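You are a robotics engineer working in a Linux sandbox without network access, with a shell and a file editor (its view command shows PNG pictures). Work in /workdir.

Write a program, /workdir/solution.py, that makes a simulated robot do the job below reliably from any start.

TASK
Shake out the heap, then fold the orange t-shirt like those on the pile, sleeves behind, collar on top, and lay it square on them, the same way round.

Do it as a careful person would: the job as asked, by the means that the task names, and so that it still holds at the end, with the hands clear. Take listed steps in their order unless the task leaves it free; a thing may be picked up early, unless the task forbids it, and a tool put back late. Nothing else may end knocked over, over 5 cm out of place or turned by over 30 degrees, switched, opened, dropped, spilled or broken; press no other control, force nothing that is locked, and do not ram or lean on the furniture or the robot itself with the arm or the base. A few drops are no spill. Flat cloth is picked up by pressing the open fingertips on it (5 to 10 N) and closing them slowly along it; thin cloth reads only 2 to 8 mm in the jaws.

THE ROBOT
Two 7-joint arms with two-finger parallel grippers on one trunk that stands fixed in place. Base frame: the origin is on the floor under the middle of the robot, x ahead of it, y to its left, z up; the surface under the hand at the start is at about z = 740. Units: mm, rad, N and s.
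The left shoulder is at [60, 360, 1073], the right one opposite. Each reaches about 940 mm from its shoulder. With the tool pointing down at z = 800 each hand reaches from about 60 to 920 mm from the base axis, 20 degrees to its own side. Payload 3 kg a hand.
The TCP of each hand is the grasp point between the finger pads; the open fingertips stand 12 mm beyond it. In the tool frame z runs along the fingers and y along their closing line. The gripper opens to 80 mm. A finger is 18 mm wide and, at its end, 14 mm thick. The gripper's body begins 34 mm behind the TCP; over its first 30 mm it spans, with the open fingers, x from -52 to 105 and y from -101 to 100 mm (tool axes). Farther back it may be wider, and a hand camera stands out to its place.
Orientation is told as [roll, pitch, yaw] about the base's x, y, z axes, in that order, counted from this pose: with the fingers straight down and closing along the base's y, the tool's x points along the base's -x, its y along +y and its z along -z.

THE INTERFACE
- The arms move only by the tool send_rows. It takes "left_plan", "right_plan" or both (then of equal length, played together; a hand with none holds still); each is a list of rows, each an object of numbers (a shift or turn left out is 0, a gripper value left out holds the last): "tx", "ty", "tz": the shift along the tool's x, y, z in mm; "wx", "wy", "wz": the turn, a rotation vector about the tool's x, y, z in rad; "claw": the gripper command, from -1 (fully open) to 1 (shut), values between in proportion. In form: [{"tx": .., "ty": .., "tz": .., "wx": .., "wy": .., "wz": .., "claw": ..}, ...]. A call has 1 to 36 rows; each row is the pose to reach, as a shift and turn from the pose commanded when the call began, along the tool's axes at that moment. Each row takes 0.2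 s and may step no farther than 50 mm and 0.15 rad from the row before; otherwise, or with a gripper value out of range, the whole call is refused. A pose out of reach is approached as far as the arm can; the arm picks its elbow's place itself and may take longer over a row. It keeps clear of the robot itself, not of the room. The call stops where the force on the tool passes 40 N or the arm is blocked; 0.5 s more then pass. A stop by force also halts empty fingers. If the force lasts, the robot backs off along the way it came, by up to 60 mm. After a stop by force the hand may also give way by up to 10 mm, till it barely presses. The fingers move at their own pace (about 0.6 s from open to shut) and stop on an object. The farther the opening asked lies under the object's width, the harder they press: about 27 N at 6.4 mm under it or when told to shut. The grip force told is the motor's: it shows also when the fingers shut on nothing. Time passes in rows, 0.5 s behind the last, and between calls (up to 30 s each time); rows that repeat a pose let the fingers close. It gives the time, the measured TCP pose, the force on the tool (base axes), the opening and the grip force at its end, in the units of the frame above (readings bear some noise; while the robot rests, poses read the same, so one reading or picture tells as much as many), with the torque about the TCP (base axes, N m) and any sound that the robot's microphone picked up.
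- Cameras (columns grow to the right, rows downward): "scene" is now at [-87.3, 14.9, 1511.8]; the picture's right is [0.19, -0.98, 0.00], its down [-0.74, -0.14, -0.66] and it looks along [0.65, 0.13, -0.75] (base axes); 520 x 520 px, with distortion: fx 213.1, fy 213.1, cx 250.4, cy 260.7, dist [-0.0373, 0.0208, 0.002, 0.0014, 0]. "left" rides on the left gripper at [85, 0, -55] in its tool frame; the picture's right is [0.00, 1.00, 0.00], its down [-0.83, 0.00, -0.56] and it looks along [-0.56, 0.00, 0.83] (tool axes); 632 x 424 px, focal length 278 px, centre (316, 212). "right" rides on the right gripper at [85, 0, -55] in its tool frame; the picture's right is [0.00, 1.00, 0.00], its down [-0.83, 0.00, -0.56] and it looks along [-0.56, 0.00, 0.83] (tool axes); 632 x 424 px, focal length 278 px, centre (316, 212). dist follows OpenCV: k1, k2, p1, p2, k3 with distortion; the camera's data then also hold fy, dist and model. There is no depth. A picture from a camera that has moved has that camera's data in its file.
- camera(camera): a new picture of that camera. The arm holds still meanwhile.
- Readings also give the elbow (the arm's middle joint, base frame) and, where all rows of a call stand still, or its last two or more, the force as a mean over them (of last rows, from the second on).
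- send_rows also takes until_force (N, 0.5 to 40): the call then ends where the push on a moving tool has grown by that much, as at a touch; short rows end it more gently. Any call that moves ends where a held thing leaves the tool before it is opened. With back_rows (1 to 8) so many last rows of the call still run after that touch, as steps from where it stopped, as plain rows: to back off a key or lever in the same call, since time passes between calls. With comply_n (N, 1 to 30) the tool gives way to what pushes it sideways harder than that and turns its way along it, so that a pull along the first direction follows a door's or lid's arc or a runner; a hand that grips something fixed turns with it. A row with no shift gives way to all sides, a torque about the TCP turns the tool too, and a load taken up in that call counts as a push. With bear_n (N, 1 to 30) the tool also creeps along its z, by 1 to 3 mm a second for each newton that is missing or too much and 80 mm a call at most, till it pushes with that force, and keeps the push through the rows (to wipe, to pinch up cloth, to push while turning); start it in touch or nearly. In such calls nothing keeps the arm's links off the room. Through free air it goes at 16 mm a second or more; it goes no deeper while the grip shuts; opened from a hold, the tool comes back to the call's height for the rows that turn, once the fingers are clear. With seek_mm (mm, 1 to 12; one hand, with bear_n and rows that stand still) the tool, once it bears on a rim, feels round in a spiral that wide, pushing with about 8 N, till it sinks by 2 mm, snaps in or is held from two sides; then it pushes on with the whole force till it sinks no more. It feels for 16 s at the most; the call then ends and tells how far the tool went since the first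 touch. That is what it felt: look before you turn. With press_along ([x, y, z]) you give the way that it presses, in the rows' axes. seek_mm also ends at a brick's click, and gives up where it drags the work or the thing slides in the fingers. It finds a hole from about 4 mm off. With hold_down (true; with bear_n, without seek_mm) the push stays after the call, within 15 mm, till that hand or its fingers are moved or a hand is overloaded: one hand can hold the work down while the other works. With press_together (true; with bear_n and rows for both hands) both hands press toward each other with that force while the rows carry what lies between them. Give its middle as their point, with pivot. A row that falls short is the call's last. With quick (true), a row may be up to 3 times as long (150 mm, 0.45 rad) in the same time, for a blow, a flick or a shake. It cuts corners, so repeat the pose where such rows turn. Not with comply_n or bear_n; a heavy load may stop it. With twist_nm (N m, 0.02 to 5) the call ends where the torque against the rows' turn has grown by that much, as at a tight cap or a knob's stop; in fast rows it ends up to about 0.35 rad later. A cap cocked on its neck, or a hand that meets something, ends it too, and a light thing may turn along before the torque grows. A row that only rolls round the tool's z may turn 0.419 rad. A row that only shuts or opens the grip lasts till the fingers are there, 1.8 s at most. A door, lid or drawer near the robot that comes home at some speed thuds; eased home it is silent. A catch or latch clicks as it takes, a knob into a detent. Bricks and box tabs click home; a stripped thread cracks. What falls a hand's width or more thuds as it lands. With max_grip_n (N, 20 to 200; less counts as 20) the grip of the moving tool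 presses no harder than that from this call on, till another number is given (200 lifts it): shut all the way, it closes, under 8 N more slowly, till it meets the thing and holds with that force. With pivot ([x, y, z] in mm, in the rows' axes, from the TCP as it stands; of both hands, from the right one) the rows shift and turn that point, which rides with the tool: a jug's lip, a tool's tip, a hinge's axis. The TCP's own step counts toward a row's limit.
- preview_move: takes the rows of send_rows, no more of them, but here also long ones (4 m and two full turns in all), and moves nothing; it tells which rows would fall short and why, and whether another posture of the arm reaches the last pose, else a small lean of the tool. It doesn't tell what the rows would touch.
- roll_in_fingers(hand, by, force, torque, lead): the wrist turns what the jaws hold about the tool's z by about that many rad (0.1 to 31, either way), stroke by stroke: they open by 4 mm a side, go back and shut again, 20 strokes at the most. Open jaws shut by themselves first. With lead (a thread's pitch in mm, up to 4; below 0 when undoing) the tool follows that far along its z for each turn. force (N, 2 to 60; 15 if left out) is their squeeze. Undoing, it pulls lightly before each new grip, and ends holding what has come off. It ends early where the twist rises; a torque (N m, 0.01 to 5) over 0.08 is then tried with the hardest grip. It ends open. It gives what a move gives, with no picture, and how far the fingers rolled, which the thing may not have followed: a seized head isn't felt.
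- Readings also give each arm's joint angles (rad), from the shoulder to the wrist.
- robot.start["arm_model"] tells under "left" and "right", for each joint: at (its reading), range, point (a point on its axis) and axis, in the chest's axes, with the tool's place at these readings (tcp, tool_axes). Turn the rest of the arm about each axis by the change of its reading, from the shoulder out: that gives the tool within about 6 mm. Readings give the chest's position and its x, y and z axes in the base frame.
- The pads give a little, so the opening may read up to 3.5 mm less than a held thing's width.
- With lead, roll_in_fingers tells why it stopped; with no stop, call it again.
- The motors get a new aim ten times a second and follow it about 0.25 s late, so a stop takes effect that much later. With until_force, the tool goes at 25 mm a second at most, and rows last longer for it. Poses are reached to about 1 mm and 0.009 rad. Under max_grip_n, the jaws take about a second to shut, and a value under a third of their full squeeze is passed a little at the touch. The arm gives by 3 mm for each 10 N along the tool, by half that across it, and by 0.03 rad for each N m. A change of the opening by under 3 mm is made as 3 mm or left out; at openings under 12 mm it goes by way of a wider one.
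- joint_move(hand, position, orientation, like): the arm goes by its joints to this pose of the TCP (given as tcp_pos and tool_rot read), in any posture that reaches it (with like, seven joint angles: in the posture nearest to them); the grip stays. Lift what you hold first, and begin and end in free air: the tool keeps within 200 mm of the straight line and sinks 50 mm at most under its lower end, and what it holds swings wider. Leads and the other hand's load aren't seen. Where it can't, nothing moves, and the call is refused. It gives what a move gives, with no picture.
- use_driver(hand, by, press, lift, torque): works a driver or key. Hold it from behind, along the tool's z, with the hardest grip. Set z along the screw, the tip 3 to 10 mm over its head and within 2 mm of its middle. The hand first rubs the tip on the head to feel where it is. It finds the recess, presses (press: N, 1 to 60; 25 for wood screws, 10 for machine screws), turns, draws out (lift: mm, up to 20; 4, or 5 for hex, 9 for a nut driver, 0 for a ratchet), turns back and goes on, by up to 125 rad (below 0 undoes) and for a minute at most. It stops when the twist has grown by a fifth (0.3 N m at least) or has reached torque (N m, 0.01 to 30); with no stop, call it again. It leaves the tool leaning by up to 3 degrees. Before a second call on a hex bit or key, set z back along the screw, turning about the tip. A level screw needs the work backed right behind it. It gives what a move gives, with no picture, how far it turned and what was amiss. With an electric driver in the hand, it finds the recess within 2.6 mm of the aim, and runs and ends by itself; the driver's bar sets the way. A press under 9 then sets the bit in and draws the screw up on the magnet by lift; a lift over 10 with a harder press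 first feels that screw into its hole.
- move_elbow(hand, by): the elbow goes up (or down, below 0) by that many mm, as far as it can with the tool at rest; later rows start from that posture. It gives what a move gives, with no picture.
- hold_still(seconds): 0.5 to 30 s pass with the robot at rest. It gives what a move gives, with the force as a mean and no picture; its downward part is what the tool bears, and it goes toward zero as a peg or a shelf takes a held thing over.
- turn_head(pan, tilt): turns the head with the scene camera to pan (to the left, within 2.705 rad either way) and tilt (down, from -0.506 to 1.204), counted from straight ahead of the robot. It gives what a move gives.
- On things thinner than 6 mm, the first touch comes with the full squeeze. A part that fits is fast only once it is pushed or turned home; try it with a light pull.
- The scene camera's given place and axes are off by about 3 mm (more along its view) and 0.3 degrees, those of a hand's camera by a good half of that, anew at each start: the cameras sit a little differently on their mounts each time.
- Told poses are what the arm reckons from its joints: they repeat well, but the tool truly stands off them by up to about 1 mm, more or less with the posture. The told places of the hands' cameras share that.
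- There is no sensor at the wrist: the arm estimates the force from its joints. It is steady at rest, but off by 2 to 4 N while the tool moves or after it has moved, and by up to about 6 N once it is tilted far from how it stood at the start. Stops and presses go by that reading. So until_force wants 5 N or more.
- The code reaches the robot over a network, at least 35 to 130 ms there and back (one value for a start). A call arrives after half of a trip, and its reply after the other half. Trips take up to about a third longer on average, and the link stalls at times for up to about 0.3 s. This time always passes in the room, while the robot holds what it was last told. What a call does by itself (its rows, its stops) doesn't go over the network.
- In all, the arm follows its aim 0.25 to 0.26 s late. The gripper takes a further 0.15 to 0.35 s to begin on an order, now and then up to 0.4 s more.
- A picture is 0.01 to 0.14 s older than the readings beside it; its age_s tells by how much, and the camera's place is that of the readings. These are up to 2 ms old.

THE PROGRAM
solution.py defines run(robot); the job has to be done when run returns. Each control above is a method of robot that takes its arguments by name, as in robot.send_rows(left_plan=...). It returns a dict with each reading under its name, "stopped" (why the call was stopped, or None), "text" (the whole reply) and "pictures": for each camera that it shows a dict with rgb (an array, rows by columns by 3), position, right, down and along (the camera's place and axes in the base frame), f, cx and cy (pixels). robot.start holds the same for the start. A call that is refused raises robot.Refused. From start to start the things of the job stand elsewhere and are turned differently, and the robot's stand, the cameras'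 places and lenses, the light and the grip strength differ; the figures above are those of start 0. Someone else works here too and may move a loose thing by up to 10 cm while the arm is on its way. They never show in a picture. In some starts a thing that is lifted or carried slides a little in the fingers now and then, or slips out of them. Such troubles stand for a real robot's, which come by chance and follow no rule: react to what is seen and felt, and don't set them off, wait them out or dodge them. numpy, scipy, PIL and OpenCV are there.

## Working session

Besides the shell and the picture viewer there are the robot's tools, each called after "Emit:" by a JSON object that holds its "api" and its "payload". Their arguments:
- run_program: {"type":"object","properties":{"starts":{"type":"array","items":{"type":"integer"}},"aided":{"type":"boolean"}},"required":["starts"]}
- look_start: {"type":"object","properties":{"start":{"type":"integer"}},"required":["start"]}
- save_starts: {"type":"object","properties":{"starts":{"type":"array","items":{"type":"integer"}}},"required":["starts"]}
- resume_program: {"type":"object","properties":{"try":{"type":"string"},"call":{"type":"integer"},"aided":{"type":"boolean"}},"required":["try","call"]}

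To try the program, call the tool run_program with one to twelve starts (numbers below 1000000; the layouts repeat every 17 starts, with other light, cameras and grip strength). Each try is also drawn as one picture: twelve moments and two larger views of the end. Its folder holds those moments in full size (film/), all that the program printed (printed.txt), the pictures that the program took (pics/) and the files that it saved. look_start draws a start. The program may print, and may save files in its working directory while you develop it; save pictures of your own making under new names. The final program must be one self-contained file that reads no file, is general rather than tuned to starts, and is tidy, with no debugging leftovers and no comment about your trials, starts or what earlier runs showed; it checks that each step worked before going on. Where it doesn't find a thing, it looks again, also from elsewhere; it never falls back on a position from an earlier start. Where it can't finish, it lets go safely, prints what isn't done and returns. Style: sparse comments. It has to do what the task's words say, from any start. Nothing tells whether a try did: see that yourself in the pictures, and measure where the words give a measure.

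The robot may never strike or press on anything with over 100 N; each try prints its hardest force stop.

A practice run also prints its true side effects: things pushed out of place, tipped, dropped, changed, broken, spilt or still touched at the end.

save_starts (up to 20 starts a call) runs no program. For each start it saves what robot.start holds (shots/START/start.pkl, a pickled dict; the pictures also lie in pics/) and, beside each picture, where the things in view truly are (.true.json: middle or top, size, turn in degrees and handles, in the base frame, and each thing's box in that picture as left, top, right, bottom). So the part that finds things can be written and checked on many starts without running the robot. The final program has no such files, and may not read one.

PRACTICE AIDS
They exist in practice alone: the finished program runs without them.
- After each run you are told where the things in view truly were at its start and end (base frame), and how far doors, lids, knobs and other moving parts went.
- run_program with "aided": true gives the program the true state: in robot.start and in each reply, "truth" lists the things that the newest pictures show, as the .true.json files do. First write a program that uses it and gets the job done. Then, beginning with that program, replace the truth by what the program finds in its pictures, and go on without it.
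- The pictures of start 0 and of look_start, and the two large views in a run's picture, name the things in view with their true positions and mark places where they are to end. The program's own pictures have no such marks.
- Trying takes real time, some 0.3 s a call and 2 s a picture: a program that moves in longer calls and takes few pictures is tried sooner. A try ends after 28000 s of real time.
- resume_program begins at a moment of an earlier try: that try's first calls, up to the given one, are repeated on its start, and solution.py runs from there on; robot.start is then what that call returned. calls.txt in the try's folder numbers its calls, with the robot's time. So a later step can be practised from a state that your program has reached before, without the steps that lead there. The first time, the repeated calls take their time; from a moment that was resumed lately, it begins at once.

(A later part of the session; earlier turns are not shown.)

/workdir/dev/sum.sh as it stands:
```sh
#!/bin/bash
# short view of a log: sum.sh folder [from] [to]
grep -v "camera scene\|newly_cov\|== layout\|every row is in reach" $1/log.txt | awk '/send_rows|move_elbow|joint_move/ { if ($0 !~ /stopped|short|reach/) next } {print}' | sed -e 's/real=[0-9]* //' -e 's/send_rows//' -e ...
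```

Emit:
{"api": "run_program", "payload": {"starts": [263,265,259,280,282,256,260,255,258,266,267,268], "aided": true}}

```text
start 263: the program ran to its end; ended at 294 s after 163 calls; force stops 0; side effects: none; picture: runs/048_start263/film.png
truly, at the start (base frame, mm): orange t-shirt middle [618.0, 128.0, 772.0], its own corners (two of the hem, then the upper outer ends) [[547.0, 92.0, 741.0], [610.0, 128.0, 741.0], [703.0, 57.0, 741.0], [537.0, 176.0, 741.0]], the middle of its top edge [704.0, 140.0, 745.0], 20% lying open; folded orange t-shirt middle [733.0, 329.0, 771.0], turned -76.0 degrees; folded orange t-shirt middle [735.0, 327.0, 750.0], turned -78.0 degrees; honey jar middle [511.0, -295.0, 777.0], turned 0.0 degrees; jam jar middle [511.0, -371.0, 777.0], turned 0.0 degrees
truly, at the end (base frame, mm): orange t-shirt middle [732.0, 323.0, 794.0], its own corners (two of the hem, then the upper outer ends) [[776.0, 391.0, 786.0], [816.0, 288.0, 793.0], [798.0, 275.0, 800.0], [754.0, 402.0, 799.0]], the middle of its top edge [831.0, 377.0, 783.0], 28% lying open; folded orange t-shirt middle [733.0, 329.0, 771.0], turned -76.0 degrees; jam jar middle [511.0, -371.0, 777.0], turned 0.0 degrees; honey jar middle [511.0, -295.0, 777.0], turned 0.0 degrees; folded orange t-shirt middle [735.0, 327.0, 750.0], turned -78.0 degrees; pillar candle middle [511.0, -447.0, 781.0], turned 0.0 degrees; tea tin middle [511.0, -523.0, 780.0], turned 0.0 degrees; cinnamon tin middle [511.0, -599.0, 782.0], turned 0.0 degrees; gift crate middle [710.0, -485.0, 763.0], turned -90.0 degrees
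done

start 265: the program ran to its end; ended at 306 s after 169 calls; force stops 0; side effects: none; picture: runs/048_start265/film.png
truly, at the start (base frame, mm): orange t-shirt middle [657.0, 37.0, 772.0], its own corners (two of the hem, then the upper outer ends) [[578.0, 48.0, 741.0], [651.0, 42.0, 741.0], [687.0, -69.0, 741.0], [617.0, 123.0, 741.0]], the middle of its top edge [735.0, 0.0, 745.0], 21% lying open; folded orange t-shirt middle [712.0, 342.0, 771.0], turned -75.0 degrees; folded orange t-shirt middle [714.0, 340.0, 750.0], turned -78.0 degrees; honey jar middle [461.0, -345.0, 777.0], turned 0.0 degrees; jam jar middle [461.0, -421.0, 777.0], turned 0.0 degrees
truly, at the end (base frame, mm): orange t-shirt middle [712.0, 344.0, 793.0], its own corners (two of the hem, then the upper outer ends) [[791.0, 424.0, 788.0], [818.0, 322.0, 788.0], [764.0, 275.0, 795.0], [700.0, 391.0, 795.0]], the middle of its top edge [821.0, 382.0, 782.0], 26% lying open; folded orange t-shirt middle [712.0, 343.0, 771.0], turned -75.0 degrees; honey jar middle [461.0, -345.0, 777.0], turned 0.0 degrees; folded orange t-shirt middle [714.0, 340.0, 750.0], turned -78.0 degrees; jam jar middle [461.0, -421.0, 777.0], turned 0.0 degrees; pillar candle middle [461.0, -497.0, 781.0], turned 0.0 degrees; tea tin middle [461.0, -573.0, 780.0], turned 0.0 degrees; cinnamon tin middle [461.0, -649.0, 782.0], turned 0.0 degrees; gift crate middle [660.0, -535.0, 763.0], turned -90.0 degrees
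done

start 259: the program ran to its end; ended at 178 s after 95 calls; force stops 0; side effects: none; picture: runs/048_start259/film.png
truly, at the start (base frame, mm): orange t-shirt middle [702.0, 153.0, 772.0], its own corners (two of the hem, then the upper outer ends) [[624.0, 138.0, 741.0], [695.0, 155.0, 741.0], [764.0, 61.0, 741.0], [637.0, 222.0, 741.0]], the middle of its top edge [788.0, 141.0, 745.0], 21% lying open; honey jar middle [561.0, -295.0, 777.0], turned 0.0 degrees; folded orange t-shirt middle [784.0, 360.0, 771.0], turned -77.0 degrees; folded orange t-shirt middle [786.0, 358.0, 750.0], turned -80.0 degrees; jam jar middle [561.0, -371.0, 777.0], turned 0.0 degrees
truly, at the end (base frame, mm): orange t-shirt middle [616.0, 20.0, 745.0], its own corners (two of the hem, then the upper outer ends) [[832.0, 43.0, 766.0], [823.0, -31.0, 764.0], [483.0, 9.0, 755.0], [510.0, 27.0, 781.0]], the middle of its top edge [481.0, 16.0, 676.0], 44% lying open; honey jar middle [561.0, -295.0, 777.0], turned 0.0 degrees; jam jar middle [561.0, -371.0, 777.0], turned 0.0 degrees; pillar candle middle [561.0, -447.0, 781.0], turned 0.0 degrees; tea tin middle [561.0, -523.0, 780.0], turned 0.0 degrees; folded orange t-shirt middle [784.0, 360.0, 771.0], turned -77.0 degrees; cinnamon tin middle [561.0, -599.0, 782.0], turned 0.0 degrees; folded orange t-shirt middle [786.0, 358.0, 750.0], turned -80.0 degrees
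starting over: stopped in row 10 (left hand): the arm was blocked (forearm on something outside); the commanded pose is now the measured one
setback stopped in row 3 (left hand): the arm was blocked (forearm on something outside); the commanded pose is now the measured one

start 280: the program ran to its end; ended at 289 s after 162 calls; force stops 0; side effects: none; picture: runs/048_start280/film.png
truly, at the start (base frame, mm): orange t-shirt middle [618.0, 128.0, 772.0], its own corners (two of the hem, then the upper outer ends) [[547.0, 92.0, 741.0], [610.0, 128.0, 741.0], [703.0, 57.0, 741.0], [537.0, 176.0, 741.0]], the middle of its top edge [704.0, 141.0, 745.0], 20% lying open; honey jar middle [511.0, -295.0, 777.0], turned 0.0 degrees; jam jar middle [511.0, -371.0, 777.0], turned 0.0 degrees; folded orange t-shirt middle [733.0, 329.0, 771.0], turned -76.0 degrees; folded orange t-shirt middle [735.0, 327.0, 750.0], turned -78.0 degrees; pillar candle middle [511.0, -447.0, 781.0], turned 0.0 degrees
truly, at the end (base frame, mm): orange t-shirt middle [733.0, 335.0, 793.0], its own corners (two of the hem, then the upper outer ends) [[801.0, 408.0, 786.0], [813.0, 308.0, 790.0], [818.0, 317.0, 796.0], [731.0, 373.0, 795.0]], the middle of its top edge [833.0, 389.0, 783.0], 27% lying open; folded orange t-shirt middle [733.0, 329.0, 771.0], turned -76.0 degrees; jam jar middle [511.0, -371.0, 777.0], turned 0.0 degrees; folded orange t-shirt middle [735.0, 327.0, 750.0], turned -78.0 degrees; honey jar middle [511.0, -295.0, 777.0], turned 0.0 degrees; pillar candle middle [511.0, -447.0, 781.0], turned 0.0 degrees; tea tin middle [511.0, -523.0, 780.0], turned 0.0 degrees; cinnamon tin middle [511.0, -599.0, 782.0], turned 0.0 degrees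; gift crate middle [710.0, -485.0, 763.0], turned -90.0 degrees
setback the shirt is crumpled

start 282: the program ran to its end; ended at 302 s after 168 calls; force stops 0; side effects: none; picture: runs/048_start282/film.png
truly, at the start (base frame, mm): orange t-shirt middle [657.0, 37.0, 772.0], its own corners (two of the hem, then the upper outer ends) [[578.0, 48.0, 741.0], [651.0, 42.0, 741.0], [687.0, -69.0, 741.0], [617.0, 123.0, 741.0]], the middle of its top edge [735.0, 0.0, 745.0], 21% lying open; folded orange t-shirt middle [712.0, 342.0, 771.0], turned -75.0 degrees; honey jar middle [461.0, -345.0, 777.0], turned 0.0 degrees; folded orange t-shirt middle [714.0, 340.0, 750.0], turned -78.0 degrees; jam jar middle [461.0, -421.0, 777.0], turned 0.0 degrees
truly, at the end (base frame, mm): orange t-shirt middle [708.0, 348.0, 794.0], its own corners (two of the hem, then the upper outer ends) [[790.0, 415.0, 786.0], [812.0, 329.0, 786.0], [727.0, 318.0, 792.0], [725.0, 393.0, 792.0]], the middle of its top edge [817.0, 368.0, 783.0], 27% lying open; folded orange t-shirt middle [712.0, 342.0, 771.0], turned -75.0 degrees; honey jar middle [461.0, -345.0, 777.0], turned 0.0 degrees; folded orange t-shirt middle [714.0, 340.0, 750.0], turned -78.0 degrees; jam jar middle [461.0, -421.0, 777.0], turned 0.0 degrees; pillar candle middle [461.0, -497.0, 781.0], turned 0.0 degrees; tea tin middle [461.0, -573.0, 780.0], turned 0.0 degrees; cinnamon tin middle [461.0, -649.0, 782.0], turned 0.0 degrees; gift crate middle [660.0, -535.0, 763.0], turned -90.0 degrees
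done

start 256: the program ran to its end; ended at 284 s after 161 calls; force stops 0; side effects: none; picture: runs/048_start256/film.png
truly, at the start (base frame, mm): orange t-shirt middle [482.0, 195.0, 772.0], its own corners (two of the hem, then the upper outer ends) [[403.0, 201.0, 741.0], [476.0, 199.0, 741.0], [518.0, 90.0, 741.0], [439.0, 279.0, 741.0]], the middle of its top edge [562.0, 161.0, 745.0], 21% lying open; folded orange t-shirt middle [546.0, 477.0, 771.0], turned -108.0 degrees; folded orange t-shirt middle [541.0, 471.0, 750.0], turned -111.0 degrees; honey jar middle [311.0, -245.0, 777.0], turned 0.0 degrees; jam jar middle [311.0, -321.0, 777.0], turned 0.0 degrees
truly, at the end (base frame, mm): orange t-shirt middle [545.0, 482.0, 794.0], its own corners (two of the hem, then the upper outer ends) [[649.0, 501.0, 785.0], [609.0, 400.0, 786.0], [543.0, 434.0, 795.0], [593.0, 519.0, 802.0]], the middle of its top edge [654.0, 456.0, 783.0], 27% lying open; folded orange t-shirt middle [546.0, 477.0, 771.0], turned -108.0 degrees; folded orange t-shirt middle [541.0, 471.0, 750.0], turned -111.0 degrees; jam jar middle [311.0, -321.0, 777.0], turned 0.0 degrees; pillar candle middle [311.0, -397.0, 781.0], turned 0.0 degrees; honey jar middle [311.0, -245.0, 777.0], turned 0.0 degrees; gift crate middle [510.0, -435.0, 763.0], turned -90.0 degrees; tea tin middle [311.0, -473.0, 780.0], turned 0.0 degrees; cinnamon tin middle [311.0, -549.0, 782.0], turned 0.0 degrees
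done

start 260: the program crashed; ended at 175 s after 125 calls; force stops 0; side effects: none; picture: runs/048_start260/film.png
truly, at the start (base frame, mm): orange t-shirt middle [598.0, 320.0, 772.0], its own corners (two of the hem, then the upper outer ends) [[519.0, 329.0, 741.0], [592.0, 324.0, 741.0], [630.0, 214.0, 741.0], [557.0, 405.0, 741.0]], the middle of its top edge [676.0, 283.0, 745.0], 20% lying open; honey jar middle [461.0, -95.0, 777.0], turned 0.0 degrees; jam jar middle [461.0, -171.0, 777.0], turned 0.0 degrees; folded orange t-shirt middle [581.0, 595.0, 771.0], turned -71.0 degrees; folded orange t-shirt middle [583.0, 589.0, 750.0], turned -73.0 degrees; pillar candle middle [461.0, -247.0, 781.0], turned 0.0 degrees
truly, at the end (base frame, mm): orange t-shirt middle [509.0, 186.0, 747.0], its own corners (two of the hem, then the upper outer ends) [[689.0, 344.0, 748.0], [686.0, 28.0, 746.0], [423.0, -39.0, 749.0], [433.0, 367.0, 758.0]], the middle of its top edge [545.0, 176.0, 746.0], 65% lying open; tea tin middle [461.0, -323.0, 780.0], turned 0.0 degrees; cinnamon tin middle [461.0, -399.0, 782.0], turned 0.0 degrees; pillar candle middle [461.0, -247.0, 781.0], turned 0.0 degrees; jam jar middle [461.0, -171.0, 777.0], turned 0.0 degrees; gift crate middle [660.0, -285.0, 763.0], turned -90.0 degrees; honey jar middle [461.0, -95.0, 777.0], turned 0.0 degrees
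Traceback (most recent call last):
  File "solution.py", line 907, in shake_out
    shape = self.shirt()
  File "solution.py", line 771, in shirt
    raise Lost("the shirt is not on the table")
<run_path>.Lost: the shirt is not on the table

During handling of the above exception, another exception occurred:

Traceback (most recent call last):
  File "solution.py", line 1328, in run
    try: main(robot)
         ~~~~^^^^^^^
  File "solution.py", line 1386, in main
    frame = job.fold_in_half(job.fold_sides(job.shake_out()))
                                            ~~~~~~~~~~~~~^^
  File "solution.py", line 1354, in g
    r = f(*a, **k)
  File "solution.py", line 926, in shake_out
    self.fetch_from_pile()
    ~~~~~~~~~~~~~~~~~~~~^^
  File "solution.py", line 1354, in g
    r = f(*a, **k)
  File "solution.py", line 1053, in fetch_from_pile
    raise Hopeless("the shirt is not on the table")
<run_path>.Hopeless: the shirt is not on the table

start 255: the program ran to its end; ended at 290 s after 162 calls; force stops 0; side effects: none; picture: runs/048_start255/film.png
truly, at the start (base frame, mm): orange t-shirt middle [534.0, 140.0, 772.0], its own corners (two of the hem, then the upper outer ends) [[456.0, 155.0, 741.0], [528.0, 145.0, 741.0], [558.0, 33.0, 741.0], [499.0, 228.0, 741.0]], the middle of its top edge [610.0, 98.0, 745.0], 21% lying open; folded orange t-shirt middle [546.0, 414.0, 771.0], turned -113.0 degrees; folded orange t-shirt middle [541.0, 412.0, 750.0], turned -116.0 degrees; honey jar middle [411.0, -295.0, 777.0], turned 0.0 degrees; jam jar middle [411.0, -371.0, 777.0], turned 0.0 degrees
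truly, at the end (base frame, mm): orange t-shirt middle [544.0, 417.0, 794.0], its own corners (two of the hem, then the upper outer ends) [[650.0, 430.0, 786.0], [594.0, 309.0, 786.0], [539.0, 364.0, 793.0], [564.0, 451.0, 795.0]], the middle of its top edge [646.0, 375.0, 785.0], 28% lying open; folded orange t-shirt middle [547.0, 414.0, 771.0], turned -113.0 degrees; jam jar middle [411.0, -371.0, 777.0], turned 0.0 degrees; honey jar middle [411.0, -295.0, 777.0], turned 0.0 degrees; folded orange t-shirt middle [541.0, 412.0, 750.0], turned -116.0 degrees; pillar candle middle [411.0, -447.0, 781.0], turned 0.0 degrees; tea tin middle [411.0, -523.0, 780.0], turned 0.0 degrees; gift crate middle [610.0, -485.0, 763.0], turned -90.0 degrees; cinnamon tin middle [411.0, -599.0, 782.0], turned 0.0 degrees
done

start 258: the program ran to its end; ended at 289 s after 167 calls; force stops 0; side effects: none; picture: runs/048_start258/film.png
truly, at the start (base frame, mm): orange t-shirt middle [514.0, 79.0, 772.0], its own corners (two of the hem, then the upper outer ends) [[436.0, 67.0, 741.0], [507.0, 82.0, 741.0], [573.0, -14.0, 741.0], [452.0, 151.0, 741.0]], the middle of its top edge [600.0, 65.0, 745.0], 21% lying open; folded orange t-shirt middle [644.0, 292.0, 771.0], turned -111.0 degrees; folded orange t-shirt middle [639.0, 288.0, 750.0], turned -113.0 degrees; honey jar middle [411.0, -345.0, 777.0], turned 0.0 degrees; jam jar middle [411.0, -421.0, 777.0], turned 0.0 degrees; pillar candle middle [411.0, -497.0, 781.0], turned 0.0 degrees
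truly, at the end (base frame, mm): orange t-shirt middle [636.0, 291.0, 795.0], its own corners (two of the hem, then the upper outer ends) [[726.0, 328.0, 785.0], [687.0, 211.0, 793.0], [654.0, 242.0, 796.0], [649.0, 335.0, 794.0]], the middle of its top edge [750.0, 262.0, 783.0], 28% lying open; folded orange t-shirt middle [644.0, 291.0, 771.0], turned -111.0 degrees; honey jar middle [411.0, -345.0, 777.0], turned 0.0 degrees; folded orange t-shirt middle [639.0, 288.0, 750.0], turned -113.0 degrees; jam jar middle [411.0, -421.0, 777.0], turned 0.0 degrees; pillar candle middle [411.0, -497.0, 781.0], turned 0.0 degrees; tea tin middle [411.0, -573.0, 780.0], turned 0.0 degrees; gift crate middle [610.0, -535.0, 763.0], turned -90.0 degrees; cinnamon tin middle [411.0, -649.0, 782.0], turned 0.0 degrees
done

start 266: the program ran to its end; ended at 293 s after 167 calls; force stops 0; side effects: none; picture: runs/048_start266/film.png
truly, at the start (base frame, mm): orange t-shirt middle [564.0, 153.0, 772.0], its own corners (two of the hem, then the upper outer ends) [[485.0, 159.0, 741.0], [558.0, 157.0, 741.0], [600.0, 48.0, 741.0], [521.0, 237.0, 741.0]], the middle of its top edge [644.0, 119.0, 745.0], 21% lying open; honey jar middle [411.0, -295.0, 777.0], turned 0.0 degrees; folded orange t-shirt middle [614.0, 395.0, 771.0], turned -79.0 degrees; folded orange t-shirt middle [616.0, 393.0, 750.0], turned -82.0 degrees; jam jar middle [411.0, -371.0, 777.0], turned 0.0 degrees; pillar candle middle [411.0, -447.0, 781.0], turned 0.0 degrees; gift crate middle [610.0, -485.0, 763.0], turned -90.0 degrees; tea tin middle [411.0, -523.0, 780.0], turned 0.0 degrees
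truly, at the end (base frame, mm): orange t-shirt middle [612.0, 401.0, 793.0], its own corners (two of the hem, then the upper outer ends) [[688.0, 465.0, 787.0], [713.0, 377.0, 789.0], [653.0, 386.0, 792.0], [601.0, 463.0, 792.0]], the middle of its top edge [723.0, 436.0, 782.0], 28% lying open; folded orange t-shirt middle [615.0, 395.0, 771.0], turned -79.0 degrees; jam jar middle [411.0, -371.0, 777.0], turned 0.0 degrees; honey jar middle [411.0, -295.0, 777.0], turned 0.0 degrees; folded orange t-shirt middle [616.0, 393.0, 750.0], turned -82.0 degrees; pillar candle middle [411.0, -447.0, 781.0], turned 0.0 degrees; tea tin middle [411.0, -523.0, 780.0], turned 0.0 degrees; gift crate middle [610.0, -485.0, 763.0], turned -90.0 degrees; cinnamon tin middle [411.0, -599.0, 782.0], turned 0.0 degrees
done

start 267: the program ran to its end; ended at 276 s after 166 calls; force stops 0; side effects: none; picture: runs/048_start267/film.png
truly, at the start (base frame, mm): orange t-shirt middle [626.0, 102.0, 772.0], its own corners (two of the hem, then the upper outer ends) [[549.0, 119.0, 741.0], [621.0, 107.0, 741.0], [647.0, -6.0, 741.0], [594.0, 191.0, 741.0]], the middle of its top edge [701.0, 58.0, 745.0], 20% lying open; folded orange t-shirt middle [615.0, 331.0, 771.0], turned -96.0 degrees; folded orange t-shirt middle [612.0, 318.0, 750.0], turned -99.0 degrees; honey jar middle [411.0, -295.0, 777.0], turned 0.0 degrees; jam jar middle [411.0, -371.0, 777.0], turned 0.0 degrees
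truly, at the end (base frame, mm): orange t-shirt middle [612.0, 334.0, 795.0], its own corners (two of the hem, then the upper outer ends) [[693.0, 391.0, 791.0], [668.0, 259.0, 785.0], [629.0, 304.0, 800.0], [630.0, 376.0, 795.0]], the middle of its top edge [729.0, 309.0, 783.0], 28% lying open; folded orange t-shirt middle [615.0, 332.0, 771.0], turned -96.0 degrees; jam jar middle [411.0, -371.0, 777.0], turned 0.0 degrees; honey jar middle [411.0, -295.0, 777.0], turned 0.0 degrees; folded orange t-shirt middle [612.0, 318.0, 750.0], turned -99.0 degrees; pillar candle middle [411.0, -447.0, 781.0], turned 0.0 degrees; tea tin middle [411.0, -523.0, 780.0], turned 0.0 degrees; gift crate middle [610.0, -485.0, 763.0], turned -90.0 degrees; cinnamon tin middle [411.0, -599.0, 782.0], turned 0.0 degrees
done

start 268: the program ran to its end; ended at 297 s after 167 calls; force stops 0; side effects: none; picture: runs/048_start268/film.png
truly, at the start (base frame, mm): orange t-shirt middle [636.0, 65.0, 772.0], its own corners (two of the hem, then the upper outer ends) [[557.0, 59.0, 741.0], [629.0, 69.0, 741.0], [688.0, -32.0, 741.0], [579.0, 141.0, 741.0]], the middle of its top edge [720.0, 45.0, 745.0], 21% lying open; folded orange t-shirt middle [561.0, 269.0, 771.0], turned -72.0 degrees; folded orange t-shirt middle [563.0, 265.0, 750.0], turned -75.0 degrees; honey jar middle [411.0, -345.0, 777.0], turned 0.0 degrees; jam jar middle [411.0, -421.0, 777.0], turned 0.0 degrees; gift crate middle [610.0, -535.0, 763.0], turned -90.0 degrees; leaflet middle [934.0, -485.0, 873.0], turned -90.0 degrees
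truly, at the end (base frame, mm): orange t-shirt middle [557.0, 277.0, 793.0], its own corners (two of the hem, then the upper outer ends) [[612.0, 361.0, 786.0], [655.0, 232.0, 786.0], [602.0, 258.0, 792.0], [554.0, 325.0, 798.0]], the middle of its top edge [665.0, 318.0, 782.0], 29% lying open; folded orange t-shirt middle [561.0, 269.0, 771.0], turned -72.0 degrees; honey jar middle [411.0, -345.0, 777.0], turned 0.0 degrees; folded orange t-shirt middle [563.0, 265.0, 750.0], turned -75.0 degrees; jam jar middle [411.0, -421.0, 777.0], turned 0.0 degrees; pillar candle middle [411.0, -497.0, 781.0], turned 0.0 degrees; tea tin middle [411.0, -573.0, 780.0], turned 0.0 degrees; gift crate middle [610.0, -535.0, 763.0], turned -90.0 degrees; cinnamon tin middle [411.0, -649.0, 782.0], turned 0.0 degrees
done
```

```bash
cd /workdir; python3 dev/ends.py runs/048_*; python3 dev/pk.py v/out.png 5 runs/048_start{263,265,280,282,256,255,258,266,267,268}
```

```text
048_start255 lay 0 shirt in pile [  86. -333.] ang 0.07 w 176.0 grip [ 7. 42.] 8.7 7.6 end [ 8. 26.] 851 centre [-3, -1] neck [107, 0] [2.0, 7.0]
048_start256 lay 1 shirt in pile [  58. -436.] ang 0.10 w 175.0 grip [ 6. 43.] 8.7 7.8 end [ 8. 27.] 852 centre [-2, 4] neck [110, 12] [5.0, 9.0]
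048_start258 lay 3 shirt in pile [ -14. -319.] ang 0.04 w 171.0 grip [ 6. 41.] 8.7 7.8 end [ 6. 24.] 856 centre [-7, -9] neck [110, 3] [4.0, 10.0]
048_start263 lay 8 shirt in pile [ -75. -362.] ang -0.11 w 172.0 grip [ 7. 38.] 10.6 9.2 end [ 8. 26.] 850 centre [-3, -3] neck [106, 24] [5.0, 11.0]
048_start265 lay 10 shirt in pile [ -90. -377.] ang -0.13 w 169.0 grip [ 8. 37.] 8.8 7.6 end [ 9. 23.] 853 centre [4, -2] neck [119, 5] [4.0, 3.0]
048_start266 lay 11 shirt in pile [ -11. -322.] ang -0.08 w 174.0 grip [ 7. 41.] 10.1 8.4 end [ 7. 25.] 857 centre [0, 7] neck [116, 19] [5.0, 12.0]
048_start267 lay 12 shirt in pile [ -18. -326.] ang -0.05 w 172.0 grip [ 6. 39.] 10.7 9.6 end [ 8. 26.] 854 centre [-1, 1] neck [118, -12] [0.0, 12.0]
048_start268 lay 13 shirt in pile [  -3. -321.] ang -0.19 w 180.0 grip [ 7. 43.] 9.2 8.2 end [ 9. 29.] 854 centre [-2, 8] neck [113, 12] [5.0, 11.0]
048_start282 lay 10 shirt in pile [ -89. -374.] ang -0.16 w 171.0 grip [ 6. 39.] 8.7 7.7 end [ 9. 24.] 855 centre [2, 4] neck [113, -8] [5.0, 3.0]
```

View /workdir/v/out.png

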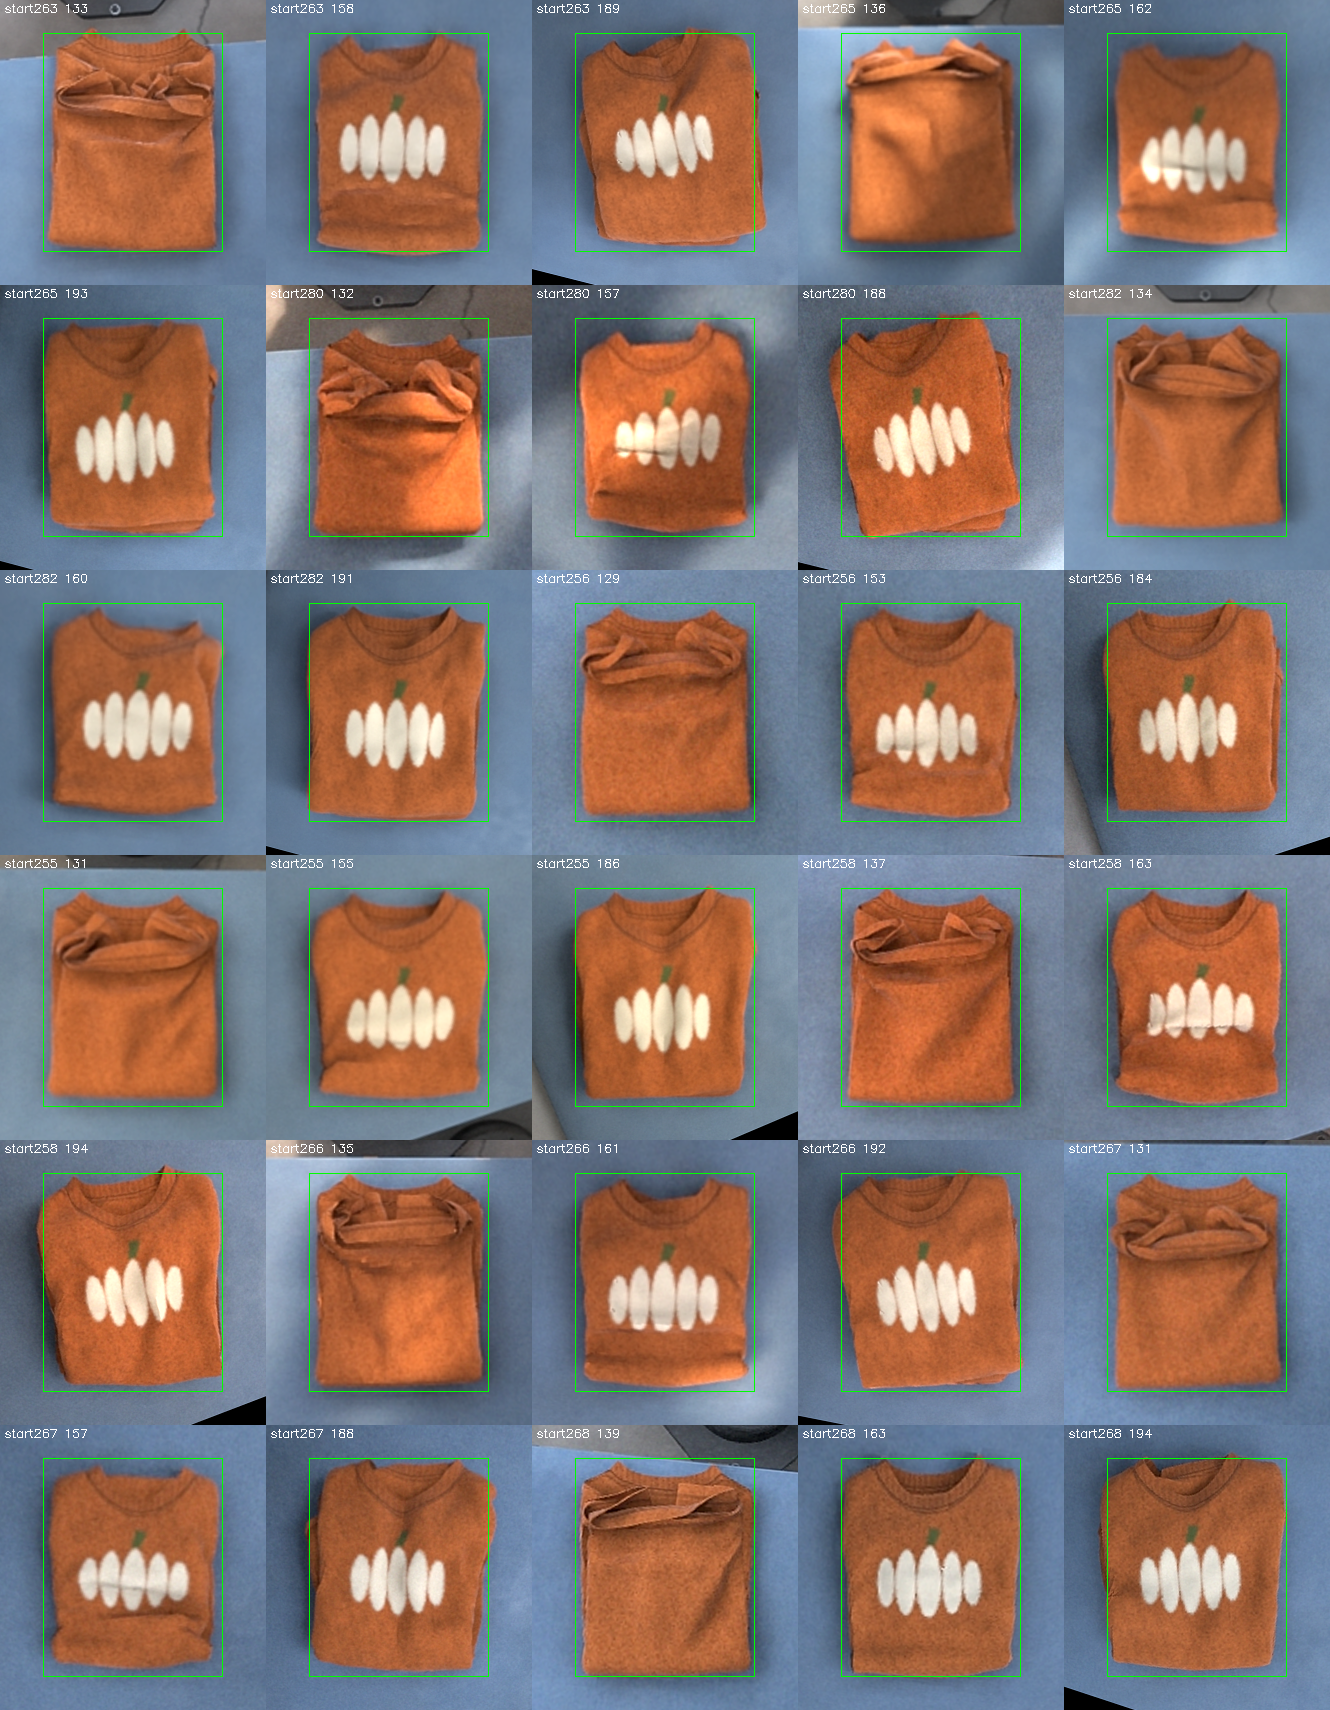

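```bash
cd /workdir; W=230 bash dev/sum.sh runs/048_start259 | tail -75
```

```text
>> survey
2 camera left own [[624,138,741],[695,155,741],[764,61,741],[637,222,741]] neck [788,141,745] open 0.21 top 851.0
4 camera left own [[624,138,741],[695,155,741],[764,61,741],[637,222,741]] neck [788,141,745] open 0.21 top 851.0
6 camera left own [[624,138,741],[695,155,741],[764,61,741],[637,222,741]] neck [788,141,745] open 0.21 top 851.0
8 camera left own [[624,138,741],[695,155,741],[764,61,741],[637,222,741]] neck [788,141,745] open 0.21 top 851.0
10 camera left own [[624,138,741],[695,155,741],[764,61,741],[637,222,741]] neck [788,141,745] open 0.21 top 851.0
== motif ([0,1],-2.898) 1
== motif ([0,0],-2.91) 1
== measure_pile (([782,359],0.232),[186,228,783,-36])
>> shake_out
12 camera left own [[624,138,741],[695,155,741],[764,61,741],[637,222,741]] neck [788,141,745] open 0.21 top 851.0
14 camera left own [[624,138,741],[695,155,741],[764,61,741],[637,222,741]] neck [788,141,745] open 0.21 top 851.0
== hems (0,[])
>> spread_by_tips
== choose {'left': ([637,218],[-0.86,0.0],19),'right': ([766,67],[2.81,0.3],85)}
34 camera left own [[770,186,751],[766,-129,746],[504,-182,755],[507,214,759]] neck [624,23,746] open 0.63 top 779.0
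== hems (12,[([773,30],(0.0)),([774,28],(-0.035)),([775,25],(-0.07))])
>> spread_by_hem
== choose {'left': ([749,161],[-1.59,0.0],46),'right': ([745,-109],[1.56,0.0],132)}
55 camera left own [[829,176,742],[826,-120,742],[489,-163,737],[509,243,754]] neck [477,16,674] open 0.83 top 764.0
== hems (7,[([829,17],(0.0)),([831,14],(-0.035)),([831,19],(0.035))])
== aligned (([831,16],(-0.007)),'ends',[-354,0],{1: [159,159,161,161,161,160,160,158,160,160,160,206,211,221,229,235,199,0,0,0],-1: [161,161,159,159,159,160,160,160,160,160,160,162,193,193,193,203,211,0,0,0]})
== lies_ready True
== aligned (([831,16],(-0.007)),'ends',[-354,0],{1: [159,159,161,161,161,160,160,158,160,160,160,206,211,221,229,235,199,0,0,0],-1: [161,161,159,159,159,160,160,160,160,160,160,162,193,193,193,203,211,0,0,0]})
>> fold_sides
== aligned (([831,16],(-0.007)),'ends',[-354,0],{1: [159,159,161,161,161,160,160,158,160,160,160,206,211,221,229,235,199,0,0,0],-1: [161,161,159,159,159,160,160,160,160,160,160,162,193,193,193,203,211,0,0,0]})
== choose {'right': ([803,-137],[-0.01,-0.15],110),'left': ([525,-159],[-0.01,-0.3],25)}
71 camera left own [[837,171,742],[822,-29,766],[483,9,757],[510,243,754]] neck [475,13,676] open 0.65 top 767.0
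== aligned (([832,13],(-0.021)),'ends',[-368,0],{1: [160,159,161,160,160,160,159,159,160,160,160,201,209,218,226,233,213,1,0,0],-1: [87,83,83,86,86,87,87,89,88,88,89,89,89,88,88,87,87,81,0,0]})
== aligned (([832,13],(-0.021)),'ends',[-368,0],{1: [160,159,161,160,160,160,159,159,160,160,160,201,209,218,226,233,213,1,0,0],-1: [87,83,83,86,86,87,87,89,88,88,89,89,89,88,88,87,87,81,0,0]})
== choose {'left': ([808,165],[-0.02,0.0],19),'right': ([531,212],[-0.02,-0.15],112)}
85   t=170.6 l:[555,232,1032] y-0.01 p-0.03 w80.1 g0 Fz2 Ey478 q1.8 r:[459,-310,1049] y-0.01 p-0.04 w79.8 g0 Fz1 Ey-349 q0.1 stopped in row 10 (left hand): the arm was blocked (forearm on something outside)
PRINT starting over: stopped in row 10 (left hand): the arm was blocked (forearm on something outside)
>> let_go
91   t=178.4 l:[500,275,1049] y-0.03 p-0.02 w80.1 g0 Fz3 Ey477 q2.2 r:[446,-330,1071] y0.01 p-0.02 w79.8 g0 Fz-1 Ey-351 q0.1 stopped in row 3 (left hand): the arm was blocked (forearm on something outside)
PRINT setback stopped in row 3 (left hand): the arm was blocked (forearm on something outside)
```

```bash
cd /workdir; W=230 bash dev/sum.sh runs/048_start260 | tail -75; ls runs/048_start260/pics | tail -20
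```

```text
4 camera left own [[519,329,741],[592,324,741],[630,214,741],[557,405,741]] neck [676,283,745] open 0.2 top 851.0
6 camera left own [[519,329,741],[592,324,741],[630,214,741],[557,405,741]] neck [676,283,745] open 0.2 top 851.0
8 camera left own [[519,329,741],[592,324,741],[630,214,741],[557,405,741]] neck [676,283,745] open 0.2 top 851.0
10 camera left own [[519,329,741],[592,324,741],[630,214,741],[557,405,741]] neck [676,283,745] open 0.2 top 851.0
== motif ([1,0],-2.788) 1
== motif ([0,0],-2.788) 1
== measure_pile (([578,596],0.354),[184,224,780,-36])
>> shake_out
12 camera left own [[519,329,741],[592,324,741],[630,214,741],[557,405,741]] neck [676,283,745] open 0.2 top 851.0
>> survey
14 camera left own [[519,329,741],[592,324,741],[630,214,741],[557,405,741]] neck [676,283,745] open 0.2 top 851.0
16 camera left own [[519,329,741],[592,324,741],[630,214,741],[557,405,741]] neck [676,283,745] open 0.2 top 851.0
18 camera left own [[519,329,741],[592,324,741],[630,214,741],[557,405,741]] neck [676,283,745] open 0.2 top 851.0
20 camera left own [[519,329,741],[592,324,741],[630,214,741],[557,405,741]] neck [676,283,745] open 0.2 top 851.0
22 camera left own [[519,329,741],[592,324,741],[630,214,741],[557,405,741]] neck [676,283,745] open 0.2 top 851.0
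== motif ([1,0],-2.791) 1
== motif ([0,0],-2.796) 1
== measure_pile (([578,595],0.346),[184,225,780,-36])
24 camera left own [[519,329,741],[592,324,741],[630,214,741],[557,405,741]] neck [676,283,745] open 0.2 top 851.0
26 camera left own [[519,329,741],[592,324,741],[630,214,741],[557,405,741]] neck [676,283,745] open 0.2 top 851.0
>> survey
28 camera left own [[519,329,741],[592,324,741],[630,214,741],[557,405,741]] neck [676,283,745] open 0.2 top 851.0
30 camera left own [[519,329,741],[592,324,741],[630,214,741],[557,405,741]] neck [676,283,745] open 0.2 top 851.0
32 camera left own [[519,329,741],[592,324,741],[630,214,741],[557,405,741]] neck [676,283,745] open 0.2 top 851.0
34 camera left own [[519,329,741],[592,324,741],[630,214,741],[557,405,741]] neck [676,283,745] open 0.2 top 851.0
36 camera left own [[519,329,741],[592,324,741],[630,214,741],[557,405,741]] neck [676,283,745] open 0.2 top 851.0
== motif ([2,0],-2.784) 1
== motif ([0,0],-2.784) 1
== measure_pile (([578,596],0.358),[183,225,781,-36])
38 camera left own [[519,329,741],[592,324,741],[630,214,741],[557,405,741]] neck [676,283,745] open 0.2 top 851.0
40 camera left own [[519,329,741],[592,324,741],[630,214,741],[557,405,741]] neck [676,283,745] open 0.2 top 851.0
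42 camera left own [[519,329,741],[592,324,741],[630,214,741],[557,405,741]] neck [676,283,745] open 0.2 top 851.0
>> survey
44 camera left own [[519,329,741],[592,324,741],[630,214,741],[557,405,741]] neck [676,283,745] open 0.2 top 851.0
46 camera left own [[519,329,741],[592,324,741],[630,214,741],[557,405,741]] neck [676,283,745] open 0.2 top 851.0
48 camera left own [[519,329,741],[592,324,741],[630,214,741],[557,405,741]] neck [676,283,745] open 0.2 top 851.0
50 camera left own [[519,329,741],[592,324,741],[630,214,741],[557,405,741]] neck [676,283,745] open 0.2 top 851.0
52 camera left own [[519,329,741],[592,324,741],[630,214,741],[557,405,741]] neck [676,283,745] open 0.2 top 851.0
== motif ([2,0],-2.785) 1
== motif ([0,0],-2.787) 1
== measure_pile (([578,596],0.355),[183,224,780,-36])
54 camera left own [[519,329,741],[592,324,741],[630,214,741],[557,405,741]] neck [676,283,745] open 0.2 top 851.0
== hems (0,[])
>> spread_by_tips
== choose {'left': ([552,401],[-1.16,0.0],42),'right': ([630,222],[1.98,-0.3],73)}
75 camera left own [[689,344,748],[686,28,746],[423,-39,749],[433,367,758]] neck [545,176,746] open 0.65 top 778.0
>> survey
77 camera left own [[689,344,748],[686,28,746],[423,-39,749],[433,367,758]] neck [545,176,746] open 0.65 top 778.0
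79 camera left own [[689,344,748],[686,28,746],[423,-39,749],[433,367,758]] neck [545,176,746] open 0.65 top 778.0
81 camera left own [[689,344,748],[686,28,746],[423,-39,749],[433,367,758]] neck [545,176,746] open 0.65 top 778.0
83 camera left own [[689,344,748],[686,28,746],[423,-39,749],[433,367,758]] neck [545,176,746] open 0.65 top 778.0
85 camera left own [[689,344,748],[686,28,746],[423,-39,749],[433,367,758]] neck [545,176,746] open 0.65 top 778.0
87 camera left own [[689,344,748],[686,28,746],[423,-39,749],[433,367,758]] neck [545,176,746] open 0.65 top 778.0
>> survey
89 camera left own [[689,344,748],[686,28,746],[423,-39,749],[433,367,758]] neck [545,176,746] open 0.65 top 778.0
91 camera left own [[689,344,748],[686,28,746],[423,-39,749],[433,367,758]] neck [545,176,746] open 0.65 top 778.0
93 camera left own [[689,344,748],[686,28,746],[423,-39,749],[433,367,758]] neck [545,176,746] open 0.65 top 778.0
95 camera left own [[689,344,748],[686,28,746],[423,-39,749],[433,367,758]] neck [545,176,746] open 0.65 top 778.0
97 camera left own [[689,344,748],[686,28,746],[423,-39,749],[433,367,758]] neck [545,176,746] open 0.65 top 778.0
99 camera left own [[689,344,748],[686,28,746],[423,-39,749],[433,367,758]] neck [545,176,746] open 0.65 top 778.0
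>> survey
101 camera left own [[689,344,748],[686,28,746],[423,-39,749],[433,367,758]] neck [545,176,746] open 0.65 top 778.0
103 camera left own [[689,344,748],[686,28,746],[423,-39,749],[433,367,758]] neck [545,176,746] open 0.65 top 778.0
105 camera left own [[689,344,748],[686,28,746],[423,-39,749],[433,367,758]] neck [545,176,746] open 0.65 top 778.0
107 camera left own [[689,344,748],[686,28,746],[423,-39,749],[433,367,758]] neck [545,176,746] open 0.65 top 778.0
109 camera left own [[689,344,748],[686,28,746],[423,-39,749],[433,367,758]] neck [545,176,746] open 0.65 top 778.0
111 camera left own [[689,344,748],[686,28,746],[423,-39,749],[433,367,758]] neck [545,176,746] open 0.65 top 778.0
113 camera left own [[689,344,748],[686,28,746],[423,-39,749],[433,367,758]] neck [545,176,746] open 0.65 top 778.0
>> survey
115 camera left own [[689,344,748],[686,28,746],[423,-39,749],[433,367,758]] neck [545,176,746] open 0.65 top 778.0
117 camera left own [[689,344,748],[686,28,746],[423,-39,749],[433,367,758]] neck [545,176,746] open 0.65 top 778.0
119 camera left own [[689,344,748],[686,28,746],[423,-39,749],[433,367,758]] neck [545,176,746] open 0.65 top 778.0
121 camera left own [[689,344,748],[686,28,746],[423,-39,749],[433,367,758]] neck [545,176,746] open 0.65 top 778.0
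123 camera left own [[689,344,748],[686,28,746],[423,-39,749],[433,367,758]] neck [545,176,746] open 0.65 top 778.0
>> fetch_from_pile
128_left.json
128_left.png
130_left.json
130_left.png
133_left.json
133_left.png
135_left.json
135_left.png
137_left.json
137_left.png
139_left.json
139_left.png
142_left.json
142_left.png
144_left.json
144_left.png
146_left.json
146_left.png
147_scene.json
147_scene.png
```

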